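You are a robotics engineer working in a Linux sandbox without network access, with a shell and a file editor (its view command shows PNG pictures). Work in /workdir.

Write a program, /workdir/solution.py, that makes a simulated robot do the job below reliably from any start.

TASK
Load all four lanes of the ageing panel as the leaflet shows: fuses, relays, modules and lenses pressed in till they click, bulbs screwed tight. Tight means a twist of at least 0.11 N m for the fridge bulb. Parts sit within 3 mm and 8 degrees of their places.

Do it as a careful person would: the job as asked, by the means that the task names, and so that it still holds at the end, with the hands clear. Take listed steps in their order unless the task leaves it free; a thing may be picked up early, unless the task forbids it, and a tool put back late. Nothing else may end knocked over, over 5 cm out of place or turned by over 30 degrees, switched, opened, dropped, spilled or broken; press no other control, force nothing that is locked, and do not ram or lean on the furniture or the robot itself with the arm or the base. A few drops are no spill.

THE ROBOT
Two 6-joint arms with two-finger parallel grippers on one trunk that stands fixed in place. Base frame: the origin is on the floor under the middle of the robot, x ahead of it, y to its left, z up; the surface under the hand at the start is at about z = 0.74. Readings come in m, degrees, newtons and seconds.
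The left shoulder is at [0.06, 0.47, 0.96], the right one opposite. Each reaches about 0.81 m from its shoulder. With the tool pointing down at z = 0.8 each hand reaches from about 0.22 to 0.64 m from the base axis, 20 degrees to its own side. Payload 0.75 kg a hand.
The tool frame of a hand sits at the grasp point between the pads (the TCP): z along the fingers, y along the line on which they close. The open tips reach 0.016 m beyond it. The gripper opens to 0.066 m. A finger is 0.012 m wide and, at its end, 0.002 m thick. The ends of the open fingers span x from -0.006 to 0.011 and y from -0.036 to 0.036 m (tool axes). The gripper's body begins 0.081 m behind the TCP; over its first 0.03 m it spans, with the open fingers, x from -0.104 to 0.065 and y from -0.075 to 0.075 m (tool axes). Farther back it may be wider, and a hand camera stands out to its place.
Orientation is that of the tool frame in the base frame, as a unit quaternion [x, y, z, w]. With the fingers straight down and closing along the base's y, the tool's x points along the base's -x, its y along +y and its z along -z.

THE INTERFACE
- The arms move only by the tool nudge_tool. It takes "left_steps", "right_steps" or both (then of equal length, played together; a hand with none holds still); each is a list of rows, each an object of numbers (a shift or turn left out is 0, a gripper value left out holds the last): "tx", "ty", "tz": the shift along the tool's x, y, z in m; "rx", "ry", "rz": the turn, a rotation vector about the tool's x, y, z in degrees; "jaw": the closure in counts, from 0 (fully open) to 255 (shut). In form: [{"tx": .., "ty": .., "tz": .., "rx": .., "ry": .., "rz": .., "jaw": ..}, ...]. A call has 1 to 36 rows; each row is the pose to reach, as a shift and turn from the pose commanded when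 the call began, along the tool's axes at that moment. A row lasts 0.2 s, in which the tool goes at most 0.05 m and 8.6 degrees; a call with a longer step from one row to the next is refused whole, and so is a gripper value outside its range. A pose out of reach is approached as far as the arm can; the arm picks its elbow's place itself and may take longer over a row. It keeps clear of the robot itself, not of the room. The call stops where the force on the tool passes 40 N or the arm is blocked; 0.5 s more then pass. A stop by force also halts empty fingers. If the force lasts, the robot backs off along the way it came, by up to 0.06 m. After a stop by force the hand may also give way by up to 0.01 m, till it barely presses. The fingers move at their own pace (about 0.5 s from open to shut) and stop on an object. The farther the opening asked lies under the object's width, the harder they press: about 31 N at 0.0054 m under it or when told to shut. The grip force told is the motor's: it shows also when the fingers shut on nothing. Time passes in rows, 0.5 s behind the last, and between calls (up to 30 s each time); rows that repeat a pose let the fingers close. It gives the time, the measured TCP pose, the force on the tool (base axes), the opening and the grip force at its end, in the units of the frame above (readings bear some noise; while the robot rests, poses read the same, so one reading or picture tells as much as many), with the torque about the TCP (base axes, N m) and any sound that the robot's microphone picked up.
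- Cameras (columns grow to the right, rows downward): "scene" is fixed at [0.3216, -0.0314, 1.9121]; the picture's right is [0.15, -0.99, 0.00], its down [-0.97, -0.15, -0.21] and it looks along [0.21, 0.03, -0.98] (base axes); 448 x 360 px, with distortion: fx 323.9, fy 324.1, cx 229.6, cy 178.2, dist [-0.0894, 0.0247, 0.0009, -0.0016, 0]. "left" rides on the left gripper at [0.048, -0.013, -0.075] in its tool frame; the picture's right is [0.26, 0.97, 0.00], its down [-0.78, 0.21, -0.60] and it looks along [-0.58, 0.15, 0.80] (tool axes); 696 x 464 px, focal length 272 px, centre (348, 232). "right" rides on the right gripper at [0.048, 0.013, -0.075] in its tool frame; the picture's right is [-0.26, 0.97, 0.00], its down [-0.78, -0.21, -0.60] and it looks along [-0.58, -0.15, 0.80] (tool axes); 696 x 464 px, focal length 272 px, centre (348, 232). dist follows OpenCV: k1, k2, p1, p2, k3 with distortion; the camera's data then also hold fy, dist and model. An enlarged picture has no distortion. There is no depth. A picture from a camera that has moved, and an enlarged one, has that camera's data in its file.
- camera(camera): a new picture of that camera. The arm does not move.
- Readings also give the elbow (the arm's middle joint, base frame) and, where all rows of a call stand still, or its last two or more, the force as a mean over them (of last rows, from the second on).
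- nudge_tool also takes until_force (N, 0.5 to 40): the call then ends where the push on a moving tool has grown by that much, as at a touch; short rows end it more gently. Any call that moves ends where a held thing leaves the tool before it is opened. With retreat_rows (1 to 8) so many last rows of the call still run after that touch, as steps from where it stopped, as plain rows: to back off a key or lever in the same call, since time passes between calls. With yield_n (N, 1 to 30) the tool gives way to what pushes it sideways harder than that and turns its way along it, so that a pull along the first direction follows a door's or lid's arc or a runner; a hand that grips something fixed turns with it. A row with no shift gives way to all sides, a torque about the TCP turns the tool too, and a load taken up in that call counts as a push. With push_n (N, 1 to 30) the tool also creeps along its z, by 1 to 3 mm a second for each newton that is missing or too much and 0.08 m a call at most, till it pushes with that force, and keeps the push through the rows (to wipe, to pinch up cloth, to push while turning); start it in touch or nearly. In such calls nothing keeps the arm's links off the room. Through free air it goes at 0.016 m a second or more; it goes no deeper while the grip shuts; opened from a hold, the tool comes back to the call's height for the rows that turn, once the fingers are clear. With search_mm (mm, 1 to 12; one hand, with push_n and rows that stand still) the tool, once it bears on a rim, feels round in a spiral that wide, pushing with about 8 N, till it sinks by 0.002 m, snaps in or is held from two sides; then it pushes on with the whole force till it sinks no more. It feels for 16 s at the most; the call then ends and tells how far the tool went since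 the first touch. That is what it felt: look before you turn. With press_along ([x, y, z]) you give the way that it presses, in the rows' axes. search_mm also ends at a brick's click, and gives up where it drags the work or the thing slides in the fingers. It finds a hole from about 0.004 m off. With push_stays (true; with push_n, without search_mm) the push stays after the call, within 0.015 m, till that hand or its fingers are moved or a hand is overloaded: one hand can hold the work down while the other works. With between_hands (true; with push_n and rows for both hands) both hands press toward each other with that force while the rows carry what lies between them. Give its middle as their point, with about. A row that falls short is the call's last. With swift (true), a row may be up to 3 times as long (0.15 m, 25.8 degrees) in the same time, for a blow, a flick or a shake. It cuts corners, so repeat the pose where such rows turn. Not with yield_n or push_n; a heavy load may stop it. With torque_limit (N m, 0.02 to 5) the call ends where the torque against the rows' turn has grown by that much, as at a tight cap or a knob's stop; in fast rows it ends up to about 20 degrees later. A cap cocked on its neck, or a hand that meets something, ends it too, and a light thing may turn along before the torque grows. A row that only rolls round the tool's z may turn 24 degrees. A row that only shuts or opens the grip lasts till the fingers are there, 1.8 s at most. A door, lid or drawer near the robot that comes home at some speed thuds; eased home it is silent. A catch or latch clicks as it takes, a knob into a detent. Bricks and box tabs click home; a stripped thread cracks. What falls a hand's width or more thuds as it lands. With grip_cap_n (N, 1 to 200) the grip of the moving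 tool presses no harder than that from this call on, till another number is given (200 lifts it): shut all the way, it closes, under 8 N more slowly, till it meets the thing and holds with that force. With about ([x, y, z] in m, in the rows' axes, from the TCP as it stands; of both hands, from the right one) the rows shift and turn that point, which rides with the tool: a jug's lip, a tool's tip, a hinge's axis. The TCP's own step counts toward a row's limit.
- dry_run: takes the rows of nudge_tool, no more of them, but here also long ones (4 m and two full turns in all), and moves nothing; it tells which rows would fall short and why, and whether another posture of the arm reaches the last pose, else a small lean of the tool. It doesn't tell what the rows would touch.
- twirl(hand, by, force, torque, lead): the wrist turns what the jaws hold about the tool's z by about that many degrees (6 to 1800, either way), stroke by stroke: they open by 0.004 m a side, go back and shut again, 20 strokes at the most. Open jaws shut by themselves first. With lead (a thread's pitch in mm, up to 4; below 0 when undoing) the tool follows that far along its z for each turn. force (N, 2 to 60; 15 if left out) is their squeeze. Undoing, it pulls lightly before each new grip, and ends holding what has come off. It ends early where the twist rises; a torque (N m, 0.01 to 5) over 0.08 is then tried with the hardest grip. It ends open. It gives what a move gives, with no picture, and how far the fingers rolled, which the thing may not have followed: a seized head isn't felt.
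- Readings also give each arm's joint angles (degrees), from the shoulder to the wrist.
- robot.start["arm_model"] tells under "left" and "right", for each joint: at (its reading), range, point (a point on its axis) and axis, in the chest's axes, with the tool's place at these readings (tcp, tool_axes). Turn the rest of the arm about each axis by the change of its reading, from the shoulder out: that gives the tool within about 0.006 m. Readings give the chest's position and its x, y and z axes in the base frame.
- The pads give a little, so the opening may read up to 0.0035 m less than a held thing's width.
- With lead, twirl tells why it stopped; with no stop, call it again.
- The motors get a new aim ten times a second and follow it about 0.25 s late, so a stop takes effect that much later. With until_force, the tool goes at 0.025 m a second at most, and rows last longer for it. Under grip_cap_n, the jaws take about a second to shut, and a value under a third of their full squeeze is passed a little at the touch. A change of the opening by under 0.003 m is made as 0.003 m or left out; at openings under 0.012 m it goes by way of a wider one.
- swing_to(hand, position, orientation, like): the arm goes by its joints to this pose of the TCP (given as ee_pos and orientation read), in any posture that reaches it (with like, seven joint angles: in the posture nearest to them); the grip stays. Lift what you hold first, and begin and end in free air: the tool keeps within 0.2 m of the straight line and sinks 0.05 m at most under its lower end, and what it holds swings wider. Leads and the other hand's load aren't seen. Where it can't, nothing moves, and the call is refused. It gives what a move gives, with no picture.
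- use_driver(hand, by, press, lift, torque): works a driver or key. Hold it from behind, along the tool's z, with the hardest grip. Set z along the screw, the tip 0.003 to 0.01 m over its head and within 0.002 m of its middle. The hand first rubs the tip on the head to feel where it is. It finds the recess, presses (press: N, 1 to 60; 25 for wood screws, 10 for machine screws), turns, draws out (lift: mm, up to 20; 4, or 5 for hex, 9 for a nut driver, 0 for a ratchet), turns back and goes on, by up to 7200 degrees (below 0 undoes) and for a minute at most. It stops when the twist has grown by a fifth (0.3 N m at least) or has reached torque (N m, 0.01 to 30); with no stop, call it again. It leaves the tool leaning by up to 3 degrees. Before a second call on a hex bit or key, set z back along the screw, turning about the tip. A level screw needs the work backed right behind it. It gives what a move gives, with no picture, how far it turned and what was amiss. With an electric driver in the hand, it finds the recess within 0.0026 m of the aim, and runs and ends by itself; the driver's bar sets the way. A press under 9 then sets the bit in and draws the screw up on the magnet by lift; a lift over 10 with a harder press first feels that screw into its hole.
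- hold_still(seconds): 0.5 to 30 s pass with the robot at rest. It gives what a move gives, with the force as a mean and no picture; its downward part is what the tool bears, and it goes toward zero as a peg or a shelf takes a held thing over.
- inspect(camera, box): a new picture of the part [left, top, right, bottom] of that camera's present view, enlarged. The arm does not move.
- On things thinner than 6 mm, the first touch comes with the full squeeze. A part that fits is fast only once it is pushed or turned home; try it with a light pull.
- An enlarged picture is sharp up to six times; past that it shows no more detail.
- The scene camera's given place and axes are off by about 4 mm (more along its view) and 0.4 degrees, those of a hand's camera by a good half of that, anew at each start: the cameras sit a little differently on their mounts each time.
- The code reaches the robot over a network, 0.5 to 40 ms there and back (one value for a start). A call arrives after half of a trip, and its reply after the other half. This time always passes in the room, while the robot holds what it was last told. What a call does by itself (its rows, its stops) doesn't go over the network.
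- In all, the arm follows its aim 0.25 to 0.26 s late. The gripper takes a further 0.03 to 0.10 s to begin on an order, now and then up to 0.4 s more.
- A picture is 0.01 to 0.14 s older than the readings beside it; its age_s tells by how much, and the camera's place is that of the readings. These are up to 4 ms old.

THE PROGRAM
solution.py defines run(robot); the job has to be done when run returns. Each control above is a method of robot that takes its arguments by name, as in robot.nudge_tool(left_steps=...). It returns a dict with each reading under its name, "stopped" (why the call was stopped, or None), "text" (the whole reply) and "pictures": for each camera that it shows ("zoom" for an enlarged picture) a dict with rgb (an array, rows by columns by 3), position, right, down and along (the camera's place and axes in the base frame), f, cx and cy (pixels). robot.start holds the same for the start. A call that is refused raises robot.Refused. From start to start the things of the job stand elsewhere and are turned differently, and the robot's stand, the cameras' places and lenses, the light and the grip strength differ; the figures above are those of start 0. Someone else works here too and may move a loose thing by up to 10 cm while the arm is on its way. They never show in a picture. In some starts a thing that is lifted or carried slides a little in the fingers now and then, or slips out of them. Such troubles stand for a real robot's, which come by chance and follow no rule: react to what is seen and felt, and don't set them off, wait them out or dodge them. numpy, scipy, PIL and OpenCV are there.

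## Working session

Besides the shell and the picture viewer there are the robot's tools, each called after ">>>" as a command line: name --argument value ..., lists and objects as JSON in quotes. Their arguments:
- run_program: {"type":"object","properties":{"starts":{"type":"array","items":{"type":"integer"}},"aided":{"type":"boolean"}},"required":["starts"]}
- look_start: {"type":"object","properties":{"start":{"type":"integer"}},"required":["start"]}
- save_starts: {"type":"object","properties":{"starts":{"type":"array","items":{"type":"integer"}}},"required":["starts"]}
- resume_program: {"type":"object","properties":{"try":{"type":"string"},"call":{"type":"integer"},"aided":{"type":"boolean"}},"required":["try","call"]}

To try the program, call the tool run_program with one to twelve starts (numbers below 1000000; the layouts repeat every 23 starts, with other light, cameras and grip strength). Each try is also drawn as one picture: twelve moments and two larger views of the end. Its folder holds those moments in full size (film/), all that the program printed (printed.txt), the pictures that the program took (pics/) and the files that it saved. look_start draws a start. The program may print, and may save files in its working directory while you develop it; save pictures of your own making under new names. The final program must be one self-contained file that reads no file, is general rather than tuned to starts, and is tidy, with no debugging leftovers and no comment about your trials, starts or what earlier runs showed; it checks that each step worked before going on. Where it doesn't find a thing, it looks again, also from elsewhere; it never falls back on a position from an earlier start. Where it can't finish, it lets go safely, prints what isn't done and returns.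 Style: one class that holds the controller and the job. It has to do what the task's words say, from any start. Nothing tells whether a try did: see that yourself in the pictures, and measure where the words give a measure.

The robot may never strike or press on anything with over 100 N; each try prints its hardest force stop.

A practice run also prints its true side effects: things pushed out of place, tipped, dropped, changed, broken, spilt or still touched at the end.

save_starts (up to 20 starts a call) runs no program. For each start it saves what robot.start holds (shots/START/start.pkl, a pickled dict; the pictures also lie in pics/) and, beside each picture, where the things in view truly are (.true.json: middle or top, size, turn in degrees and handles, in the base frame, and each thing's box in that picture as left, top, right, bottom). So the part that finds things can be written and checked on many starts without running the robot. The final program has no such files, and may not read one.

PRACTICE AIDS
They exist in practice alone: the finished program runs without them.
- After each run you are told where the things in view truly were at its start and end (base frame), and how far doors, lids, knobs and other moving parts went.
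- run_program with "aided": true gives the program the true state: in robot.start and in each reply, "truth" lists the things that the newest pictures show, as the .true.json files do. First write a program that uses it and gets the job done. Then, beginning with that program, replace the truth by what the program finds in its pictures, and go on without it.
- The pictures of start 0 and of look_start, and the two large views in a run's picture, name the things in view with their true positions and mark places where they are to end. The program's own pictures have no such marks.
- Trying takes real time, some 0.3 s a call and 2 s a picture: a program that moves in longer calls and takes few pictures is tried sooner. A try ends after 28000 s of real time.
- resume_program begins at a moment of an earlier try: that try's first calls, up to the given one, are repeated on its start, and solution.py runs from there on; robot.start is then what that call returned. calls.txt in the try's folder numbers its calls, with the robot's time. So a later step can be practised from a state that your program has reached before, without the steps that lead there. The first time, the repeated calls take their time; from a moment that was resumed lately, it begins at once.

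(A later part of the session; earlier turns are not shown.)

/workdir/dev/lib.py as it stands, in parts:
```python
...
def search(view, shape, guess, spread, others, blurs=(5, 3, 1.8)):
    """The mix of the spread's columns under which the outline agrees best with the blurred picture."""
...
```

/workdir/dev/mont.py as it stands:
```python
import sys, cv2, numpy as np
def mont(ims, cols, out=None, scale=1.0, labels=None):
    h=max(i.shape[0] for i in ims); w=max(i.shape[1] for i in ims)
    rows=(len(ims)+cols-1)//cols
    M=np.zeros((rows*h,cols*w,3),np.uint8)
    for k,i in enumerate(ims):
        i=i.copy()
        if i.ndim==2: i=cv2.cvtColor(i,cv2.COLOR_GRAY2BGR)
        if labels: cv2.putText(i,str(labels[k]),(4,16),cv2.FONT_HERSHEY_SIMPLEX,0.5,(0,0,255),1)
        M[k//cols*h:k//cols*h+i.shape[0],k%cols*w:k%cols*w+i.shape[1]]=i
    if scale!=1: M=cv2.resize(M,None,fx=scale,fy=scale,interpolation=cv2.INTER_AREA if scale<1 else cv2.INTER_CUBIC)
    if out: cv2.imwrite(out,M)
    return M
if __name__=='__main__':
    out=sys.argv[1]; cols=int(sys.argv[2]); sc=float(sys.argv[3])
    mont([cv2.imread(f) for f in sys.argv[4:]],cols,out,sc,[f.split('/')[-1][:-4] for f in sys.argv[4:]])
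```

```bash
cd /workdir && python3 - <<'E'
import re,glob
for f in ['runs/035_start1']+sorted(glob.glob('runs/037_start*')):
    on=False;out=''
    for l in open(f+'/dev.txt'):
        l=re.sub(r' +',' ',l.strip()).replace('[ ','[')
        if l.startswith('====='):
            if out: print(out)
            on='lens' in l; out=f[5:]+' '+l[6:] if on else ''; done=False; offs=[]
        if not on or done: continue
        if l.startswith('off'): offs.append(l[4:]); pr=''
        if l.startswith('#') and 'snap' in l and offs: pr+=' SNAP'
        if l.startswith('pressed'): pr+=' p'+l[8:].split('] ')[0]
        if l.startswith('home'):
            out+='\n    '+offs[-1]+pr+'\n      H '+re.search(r'\[[^\]]*\]',l).group(); done=True
    if out: print(out)
E
```

```text
035_start1 orange lens 3
    [-0.47 -0.19 1.96 -1.03 0.32 -0.39] p12 [0.78 0.45 -0.82 0.14 -0. -0.21] SNAP p20 [-0.18 -0.34 -1.31 0.15 0.12 -0.21]
      H [-0.22 -0.01 0.74 -0.01 0.07 -0.61]
035_start1 clear lens 2
    [-0.55 -0.41 1.57 -0.67 0.36 0.19] p12 [-0.02 0.16 -2.01 0.14 0.23 -0.21] p20 [-0.1 0.1 -0.33 0.23 0.37 0.04]
      H [-0.61 -0.38 0.42 0.09 0. -0.03]
035_start1 orange lens 1
035_start1 clear lens 0
037_start0 orange lens 3
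    [-0.31 -0.58 4.59 0.06 1.69 0.64] p12 [-0.63 0.18 -4.57 0.02 0.35 -0.12] p20 [-0.1 0.13 -0.08 0.24 0.33 0.05]
      H [-0.2 0.05 0.56 -0.15 -0.19 0.35]
037_start0 clear lens 2
    [-0.89 -0.59 1.01 0.15 -1.56 0.14] p12 [0.32 0.35 -1.09 0.21 -0.01 0.14] p20 [-0.02 0.18 -0.28 0.23 0.11 0.03]
      H [-0.72 -0.47 0.38 -0.05 -0.21 0.25]
037_start0 orange lens 1
    [1.06 -1.08 5.25 -0.03 -0.35 0.13] p12 [1.68 0.78 -2.89 0.42 -0.15 0.29] p20 [-0.01 0.35 -0.86 0.37 0.35 -0.06]
      H [2.28 0.1 2.9 -0.02 4.97 0.56]
037_start0 clear lens 0
    [-0.22 0.31 5.17 -0.23 0.52 0.35] p12 [-0.31 -1.09 -5.26 -0.5 -0.13 -0.13] p20 [-0.05 0.07 -0.31 -0.76 -0.41 0.07]
      H [0.33 -0.08 0.16 0.11 0.62 0.14]
037_start1 orange lens 3
    [-0.39 -0.39 1.84 0.24 0.53 -0.12] p12 [0.4 0.4 -1.1 0.01 -0. -0.11] SNAP p20 [-0.16 0.1 -0.7 0. 0.12 0. ]
      H [-0.24 -0.01 0.8 -0.04 0.11 -0.23]
037_start1 clear lens 2
    [0.64 0.11 5.11 0.33 -0.41 0.1 ] p12 [1.78 -0.01 -2.96 0.25 -0.1 -0.07] p20 [0.13 0.15 -0.32 0.12 0.12 0.02]
      H [1.88 0.16 2.76 0.08 5.05 0.12]
037_start1 orange lens 1
    [-0.39 -0.36 1.66 -0.53 -0.21 0.17] SNAP p12 [0.46 0.14 -1.61 0.5 0.25 -0.1 ]
      H [-0.21 -0.04 0.56 0.08 -0.48 0.09]
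037_start1 clear lens 0
    [-0.62 -0.46 1. 0.6 1.64 -0.18] p12 [-0.39 0.28 -0.43 -0.06 0.24 0.22] p20 [-0.08 0.34 -0.42 0.18 0.65 0.17]
      H [-0.67 0.11 0.34 0.03 -0.02 0.64]
037_start2 orange lens 3
    [-0.49 -0.77 0.53 -0.4 -0.53 -0.04] p12 [0.46 0.25 -0.29 -0.05 0.12 -0.25] p20 [-0.02 -0.14 -0.03 0.03 0.41 -0.12]
      H [0.29 0.27 0.39 -0.04 -0.58 -0.45]
037_start2 clear lens 2
037_start3 orange lens 3
    [-0.77 -0.73 0.75 -0.47 -0.4 0.03] p12 [0.11 0.17 -0.56 0.27 0.12 -0.17] p20 [-0.04 -0.18 -0.15 0.01 0.37 -0.12]
      H [-0.44 -0.39 0.4 -0.09 -0.26 -0.16]
037_start3 clear lens 2
    [-0.66 -0.5 0.16 -0.07 -0.15 0.05] p12 [0.2 0.1 -0.3 -0. 0. 0. ] p20 [0.07 0.03 -0.12 0.1 0.01 0.13]
      H [-0.48 -0.45 0.25 0.02 -0.16 -0.04]
037_start3 orange lens 1
    [-0.67 -0.5 1.38 -0.09 -0.03 0.2 ] p12 [0.31 0.07 -1.01 0.12 -0.11 0.03] p20 [0.04 0.12 -0.23 0.11 0.12 0.01]
      H [0.27 0.38 0.59 0.06 0.05 0.13]
037_start4 orange lens 3
    [-0.06 0.02 1.56 0.13 0.28 -0.19] SNAP p12 [0.43 -0.41 -1.31 0.01 0.23 -0.23]
      H [-0.18 0.01 0.76 -0.18 0.17 -0.32]
037_start4 clear lens 2
    [-0.48 -0.5 0.51 0.24 0.43 -0.13] p12 [-0.03 0.19 -0.61 0.01 0.11 -0.12] p20 [0.04 -0.03 -0.11 0. 0.23 -0.12]
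      H [-0.11 -0.33 0.26 0.1 -0.29 -0.39]
037_start4 orange lens 1
    [-0.31 -0.64 2.79 0.77 0.59 0.03] SNAP p12 [0.11 0.32 -2.54 0.11 0.23 0.02]
      H [-0.21 0.04 0.59 0.29 -0.09 -0.13]
037_start4 clear lens 0
    [-0.5 -0.52 2.18 0.35 1.09 -0.15] p12 [-0.01 -0.01 -1.96 0.05 0.37 0.25] p20 [-0. 0.23 -0.32 0.42 0.71 0.08]
      H [-0.58 0.52 0.05 -0.14 -0.28 -0.08]
037_start5 orange lens 3
    [-0.21 -0.72 0.93 -0.23 0.51 -0.19] p12 [0. 0.06 -1.1 -0.02 0.11 -0.36] p20 [-0.04 -0.01 -0.12 0.05 0.32 -0.24]
      H [0.3 -0.68 0.53 -0.21 -0.48 0.07]
037_start5 clear lens 2
    [0.33 -1.05 4.76 0.78 0.01 0.12] p12 [0.4 -0.49 -1.19 0.19 -0.12 -0.43] p20 [0.26 -0.88 -2.22 0.09 0.12 -0.55]
      H [-0.09 0.04 1.38 -0.1 -0.25 -0.53]
037_start5 orange lens 1
    [0.74 0.55 5.41 -0.33 -1.15 -0. ] p12 [2.17 -0.19 -2.91 0.39 -0.22 -0.25] p20 [0.22 0.03 -0.28 0. -0.11 0.01]
      H [1.6 0.55 2.84 0.06 5.32 -0.08]
037_start5 clear lens 0
    [0.63 0.41 5.28 0.17 -0.17 0.33] SNAP p12 [-0.32 -0.01 -4.79 0.26 0.24 -0.01]
      H [-0.01 0.21 0.2 0.02 -0.19 0.17]
```

```bash
cd /workdir && sed -n '/#588 /,/#618 /p' runs/037_start2/dev.txt | sed -E 's/stops so far[^\/]*//; s/ +/ /g; s/\(the readings.*//' | cut -c1-170; echo ...; sed -n '/#646 /,/#658 /p' runs/037_start2/dev.txt | sed -E 's/stops so far[^\/]*//; s/ +/ /g; s/\(the readings.*//' | cut -c1-170
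```

```text
 #588 nu r 4 t 830.1 p 474.4 -214.5 825.3 F 5 4 -5 M 0.11 -0.07 0.11 w 5.4 0.0 
 #589 nu r 1 t 831.0 p 475.2 -215.1 825.7 F 5 5 -3 M 0.16 0.03 0.07 w 40.3 0.2 
 sight 590 panel ('0.72 513', array([ 0.15, -0.01, 0.15, 0.05, -0.03, 0.01]))
 home orange lens 1.00 0.98 [ 0.11 -0.47 0.42 -0.07 -0.35 -0.22] at [ 473.2 -202.3 775.6] [([0.469, -0.205, 0.775], -90.0, 0)]
 #591 nu r 1 t 832.5 p 474.8 -216.1 825.7 F 4 4 -4 M 0.13 -0.06 0.12 w 4.8 0.0 
 #592 nu r 5 t 834.1 p 474.5 -215.6 807.9 F 0 2 2 M -0.11 0.06 -0.12 w 4.8 0.1 
 al [ 1.39 1.27 2.37 0.42 -0.59 -0.19]
 #593 nu r 2 t 835.0 p 476.4 -214.4 806.8 F 0 0 3 M -0.18 0.03 -0.06 w 4.8 0.0 
 al [-0.68 -0.55 1.41 -0.88 -0.61 -0.05]
 #594 nu r 5 t 836.5 p 476.7 -214.1 805.3 F -7 -4 10 M 0.1 0.04 0.11 w 4.5 0.0 
 #595 nu r 6 t 838.2 p 477.0 -214.2 805.0 F -9 -5 29 M -0.23 0.08 0.01 w 4.5 0.1 
 pressed 12 [ 0.32 -0.1 -0.29 0.06 0.1 -0.22]
 #596 nu r 6 t 840.0 p 477.1 -214.3 805.0 F -7 -5 34 M -0.15 0.07 0.07 w 4.5 0.0 
 pressed 20 [ 0.43 -0.16 -0.26 0.23 0.2 -0.42]
 #597 nu r 6 t 841.4 p 475.8 -208.8 810.2 F 0 0 2 M -0.01 0.06 -0.08 w 4.8 0.1 / stopped in row 5 (right hand): the force on the tool passed its limit at 255 N 
 pressed 27 [-0.79 5.46 5. 0.63 -0.17 -0.19]
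 #598 nu r 2 t 842.4 p 478.6 -213.7 809.3 F -1 0 2 M -0.07 0.02 -0.07 w 4.8 0.0 
 #599 nu r 4 t 843.7 p 474.9 -221.5 817.8 F 4 4 -4 M 0.15 -0.05 0.06 w 4.8 0.1 
 #600 nu r 1 t 845.0 p 475.3 -221.7 818.3 F 0 0 0 M 0.15 -0.01 0.04 w 39.7 0.0 
 sight 601 panel ('0.74 502', array([-0.13, -0.04, 0.07, 0.06, 0.02, 0.03]))
 home orange lens 1.00 0.98 [-0.4 -0.15 0.28 0.04 -0.56 -0.95] at [ 472.7 -202.1 775.5] [([0.469, -0.205, 0.775], -91.0, 0)]
 ===== clear lens 2
PLAN clear lens right cost 2.5 from [ 0.635 -0.285 0.751] yaw 17 lean 20 q [17, 51, 67, 0, 44, 1] to 2 [ 0.473 -0.132 0.775] yaw 0 lean 20 q [44, 39, 86, -20, 44, 58]
 #602 nu r 18 t 849.7 p 629.6 -299.1 786.0 F -9 -3 2 M -0.05 -0.09 0.04 w 47.7 0.2 
 find clear lens 1.00 1.00 [ 1. 0.81 -1.84 0. 0. 0.01] at [ 636.1 -284.5 749.5] [([0.631, -0.289, 0.751], -73.0, 0)]
 #604 nu r 6 t 851.5 p 631.8 -298.7 762.2 F 0 1 2 M 0.08 0.03 -0.05 w 47.7 0.0 
 al [-0.97 6.64 4.61 0.35 -0.25 0.64]
 #605 nu r 2 t 852.4 p 631.0 -298.6 761.8 F 9 3 -3 M -0.05 0.0 0.0 w 47.7 0.1 
 al [-0.12 6.57 5.04 0.3 -0.49 0.51]
 #606 nu r 2 t 853.4 p 630.7 -296.9 762.0 F 7 2 -3 M -0.05 -0.06 0.05 w 47.7 0.1 
 al [ 0.2 4.86 4.85 0.25 -0.49 0.17]
 #607 nu r 2 t 854.3 p 629.8 -292.7 764.3 F 10 3 -4 M -0.09 0.14 0.03 w 47.7 0.1 
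 al [ 1.11 0.57 2.53 0. -0.4 0.12]
 #608 nu r 2 t 855.2 p 630.9 -294.0 765.4 F 7 2 -4 M -0.09 0.14 0.0 w 47.7 0.1 
 al [-0.1 1.89 1.38 0.34 -0. -0.16]
 #609 nu r 2 t 856.1 p 631.3 -292.7 766.7 F 9 3 -4 M -0.13 0.08 0.04 w 47.7 0.1 
 al [-0.51 0.51 0.06 0.1 0.08 0.37]
 #610 nu r 1 {'grip_cap_n': 200} t 857.5 p 631.8 -291.8 768.6 F 7 2 0 M -0.03 -0.11 0.07 w 18.6 23.2 
 TROUBLE pick
 #611 nu r 1 t 859.3 p 632.1 -292.2 768.9 F -3 -1 0 M 0.1 -0.12 0.0 w 47.4 0.1 
 #612 nu r 7 t 861.2 p 632.1 -292.2 810.4 F 10 2 -4 M 0.04 -0.17 -0.02 w 47.4 0.0 
 #613 nu l 12 t 864.1 p 266.1 496.3 999.3 F 1 0 -4 M 0.0 -0.19 0.04 w 40.0 0.0 
 #614 nu r 36 t 871.9 p 158.9 -736.5 1002.2 F 2 -6 2 M -0.18 0.01 0.0 w 47.4 0.1 
 #615 nu r 8 t 874.0 p 81.3 -686.0 1003.6 F 0 -4 2 M -0.15 0.02 0.02 w 47.4 0.1 
 #634 nu l 24 t 884.2 p 414.9 248.6 918.5 F -5 4 0 M 0.17 0.17 -0.05 w 65.9 0.1 
 #636 nu l 9 t 888.3 p 557.4 251.9 929.7 F -8 2 0 M 0.04 0.19 0.02 w 65.9 0.0 
 #638 nu l 12 t 891.9 p 414.9 97.0 917.9 F -7 7 -1 M -0.02 -0.14 -0.01 w 65.9 0.1 
 #640 nu l 27 t 899.4 p 296.6 416.7 930.2 F 4 -1 0 M 0.01 0.1 0.04 w 65.9 0.1 
 #641 nu r 35 t 907.0 p 413.7 -408.3 914.5 F -6 -2 -1 M 0.02 -0.17 0.04 w 65.9 0.1 
 #643 nu r 13 t 911.0 p 573.3 -430.1 913.0 F -8 -1 0 M 0.07 0.13 -0.03 w 65.9 0.1 
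 #645 nu r 15 t 915.3 p 415.3 -161.0 912.4 F -6 -5 0 M 0.19 -0.08 -0.03 w 65.9 0.1 
PLAN clear lens right cost 2.4 from [ 0.576 -0.409 0.751] yaw 22 lean 15 q [4, 40, 89, 8, 39, -23] to 2 [ 0.473 -0.132 0.775] yaw 0 lean 15 q [42, 41, 82, -13, 49, 51]
 #647 nu r 17 t 922.2 p 569.5 -423.0 785.9 F 3 0 3 M 0.02 0.2 0.03 w 47.0 0.0 
 find clear lens 0.99 0.99 [ 1.46 0.42 -2.05 0. -0. 0.34] at [ 577.4 -408.7 749.2] [([0.572, -0.413, 0.751], -68.0, 0)]
 #649 nu r 6 t 924.0 p 577.5 -420.1 778.6 F -12 -1 22 M 0.35 0.48 0.23 w 47.4 1.2 
 al [ -5.38 7.05 -11.54 0.08 1. 0.26]
 #650 nu r 2 t 924.9 p 577.8 -420.0 778.6 F -12 -2 20 M 0.44 0.12 0.13 w 47.4 0.3 
 al [ -5.57 6.95 -11.48 0.15 0.54 0.38]
 #651 nu r 2 t 925.9 p 577.7 -419.4 778.4 F -12 -2 25 M 0.36 0.18 0.17 w 47.0 0.7 
 al [ -5.44 6.34 -11.24 -0.16 0.47 0.35]
 #652 nu r 2 t 926.8 p 577.9 -418.6 778.3 F -16 -3 28 M 0.54 0.22 0.13 w 47.4 0.3 
 al [ -5.63 5.52 -11.14 -0.17 0.47 0.35]
 #653 nu r 2 t 927.7 p 578.4 -418.1 778.1 F -11 -4 36 M 0.61 0.74 0.33 w 47.4 0.7 
 al [ -6.16 5.03 -10.95 -0.14 0.6 -0. ]
 #654 nu r 2 t 928.9 p 566.8 -399.0 756.4 F -4 -1 4 M -0.19 -0.23 -0.02 w 47.0 0.0 / stopped in row 2 (right hand): the force on the tool passed its limit at 114 N 
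 al [ 6.26 -14.14 10.93 -0.22 -1.47 -1.85]
 #655 nu r 2 t 929.8 p 565.6 -399.9 756.3 F 4 2 -2 M 0.04 -0.18 -0.06 w 47.0 0.1 
 al [ 7.53 -13.18 11.05 0.22 -1.83 -2.06]
 #656 nu r 2 t 930.8 p 567.2 -404.1 756.4 F 8 1 -4 M 0.0 0.16 0.01 w 47.0 0.0 
 al [ 5.81 -8.99 10.9 0.25 -1.49 -1.12]
 #657 nu r 2 t 931.7 p 568.8 -406.8 760.3 F 8 1 -5 M 0.01 0.0 -0.03 w 47.0 0.0 
 al [ 4.05 -6.29 6.95 0.24 -1.03 -0.86]
 #658 nu r 1 {'grip_cap_n': 200} t 933.1 p 568.6 -407.5 760.6 F 7 1 0 M -0.02 0.0 0.02 w 24.3 24.6 
 TROUBLE pick
 #659 nu r 1 t 934.4 p 568.6 -407.1 760.8 F -1 0 0 M -0.03 0.09 0.02 w 47.4 0.0 
 #660 nu r 7 t 936.4 p 566.9 -408.1 797.1 F 1 0 -5 M 0.08 -0.17 -0.05 w 47.4 0.1 
 #661 nu l 12 t 939.3 p 268.4 495.2 999.0 F 0 0 -4 M -0.01 -0.19 0.02 w 65.9 0.0 
 #662 nu r 36 t 947.0 p 90.2 -690.6 1001.6 F 1 -6 2 M -0.17 -0.03 0.0 w 47.4 0.1 
 #663 nu r 3 t 948.2 p 79.0 -681.7 1004.8 F 1 -4 0 M -0.18 -0.06 0.03 w 47.4 0.0 
 #682 nu l 24 t 958.2 p 417.8 246.9 916.9 F -6 4 -1 M -0.08 -0.17 0.0 w 65.9 0.1 
 #684 nu l 9 t 962.4 p 557.8 252.8 927.6 F -7 3 0 M 0.06 0.2 0.08 w 65.9 0.1 
 #686 nu l 12 t 966.0 p 415.5 99.8 918.5 F -7 6 -2 M -0.1 -0.21 0.0 w 65.9 0.1 
 #688 nu l 27 t 973.8 p 298.3 418.3 929.3 F 6 -2 1 M 0.0 0.17 0.04 w 65.9 0.1 
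 #689 nu r 35 t 981.4 p 412.1 -404.8 917.9 F -5 -1 1 M -0.03 0.2 0.04 w 65.9 0.0 
 #691 nu r 13 t 985.3 p 571.6 -425.1 916.9 F -8 -1 0 M -0.03 0.2 0.02 w 65.9 0.1 
 #693 nu r 15 t 989.5 p 416.2 -157.1 918.1 F -7 -5 -2 M 0.09 -0.15 0.01 w 65.9 0.1 
 #695 nu r 25 t 995.8 p 293.6 -421.1 930.8 F 6 2 0 M -0.12 0.13 0.08 w 65.9 0.0 
PLAN clear lens right cost 3.6 from [ 0.656 -0.277 0.751] yaw 18 lean 20 q [17, 56, 57, 1, 49, -1] to 2 [ 0.473 -0.132 0.775] yaw 0 lean 20 q [44, 39, 86, -20, 44, 58]
 #696 nu r 31 t 1002.5 p 651.2 -283.0 793.5 F -2 -1 2 M -0.14 0.17 0.02 w 47.0 0.0 
 find clear lens 0.60 0.57 [ 0.97 -5.85 -2.22 -0. 0. 0.32] at [ 656.9 -282.6 749.1] 
 TROUBLE pick
 #698 nu r 1 t 1003.8 p 651.2 -283.0 793.3 F -2 0 2 M -0.1 0.15 -0.03 w 47.0 0.0 
 #699 nu r 7 t 1005.7 p 649.6 -283.1 831.3 F 4 2 -4 M 0.08 -0.19 0.0 w 47.0 0.0 
 #700 nu l 12 t 1008.6 p 267.6 496.5 1000.9 F 0 -1 -4 M 0.09 -0.14 0.04 w 65.9 0.1 
 #701 nu r 36 t 1016.4 p 186.8 -741.4 1010.0 F 3 -6 1 M -0.13 -0.11 0.0 w 47.0 0.1 
 #702 nu r 10 t 1018.9 p 80.7 -681.1 1004.5 F 1 -5 1 M -0.14 -0.03 0.0 w 47.0 0.1 
 #721 nu l 24 t 1029.1 p 418.6 252.2 915.1 F -6 4 0 M 0.13 0.18 -0.02 w 65.9 0.1 
 #723 nu l 9 t 1033.2 p 557.4 252.5 927.2 F -5 4 1 M 0.03 0.22 -0.03 w 65.9 0.1 
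 #725 nu l 12 t 1036.8 p 415.5 98.6 917.0 F -7 7 -2 M -0.11 -0.18 0.02 w 65.9 0.1 
 #727 nu l 27 t 1044.7 p 296.4 419.9 929.3 F 5 0 1 M 0.0 0.18 -0.01 w 65.9 0.0 
 #728 nu r 35 t 1052.3 p 410.8 -401.4 918.7 F -6 -2 0 M -0.02 0.15 0.04 w 65.9 0.1 
 #730 nu r 13 t 1056.3 p 574.2 -426.5 917.4 F -7 0 0 M -0.05 0.13 0.01 w 65.9 0.0 
 #732 nu r 15 t 1060.7 p 415.1 -155.4 916.1 F -1 -1 0 M 0.14 -0.15 -0.02 w 65.9 0.0 
 #734 nu r 25 t 1067.0 p 294.5 -421.7 931.1 F 6 2 0 M 0.02 0.16 -0.06 w 65.9 0.0 
PLAN clear lens right cost 3.6 from [ 0.656 -0.277 0.751] yaw 18 lean 20 q [17, 56, 57, 1, 49, -1] to 2 [ 0.473 -0.132 0.775] yaw 0 lean 20 q [44, 39, 86, -20, 44, 58]
 #735 nu r 31 t 1073.8 p 649.0 -283.5 793.1 F -5 -2 3 M -0.07 0.16 0.01 w 47.0 0.1 
 find clear lens 0.60 0.58 [ 1.12 -5.78 -1.91 -0. 0. 0.34] at [ 657.1 -282.4 749.4] 
 TROUBLE pick
 NOTE ABORT pick
...
```

```bash
cd /workdir && python3 dev/rv.py 37:2 3 1.3 c 588 600 602 645 647 697
```

```text
(no output)
```

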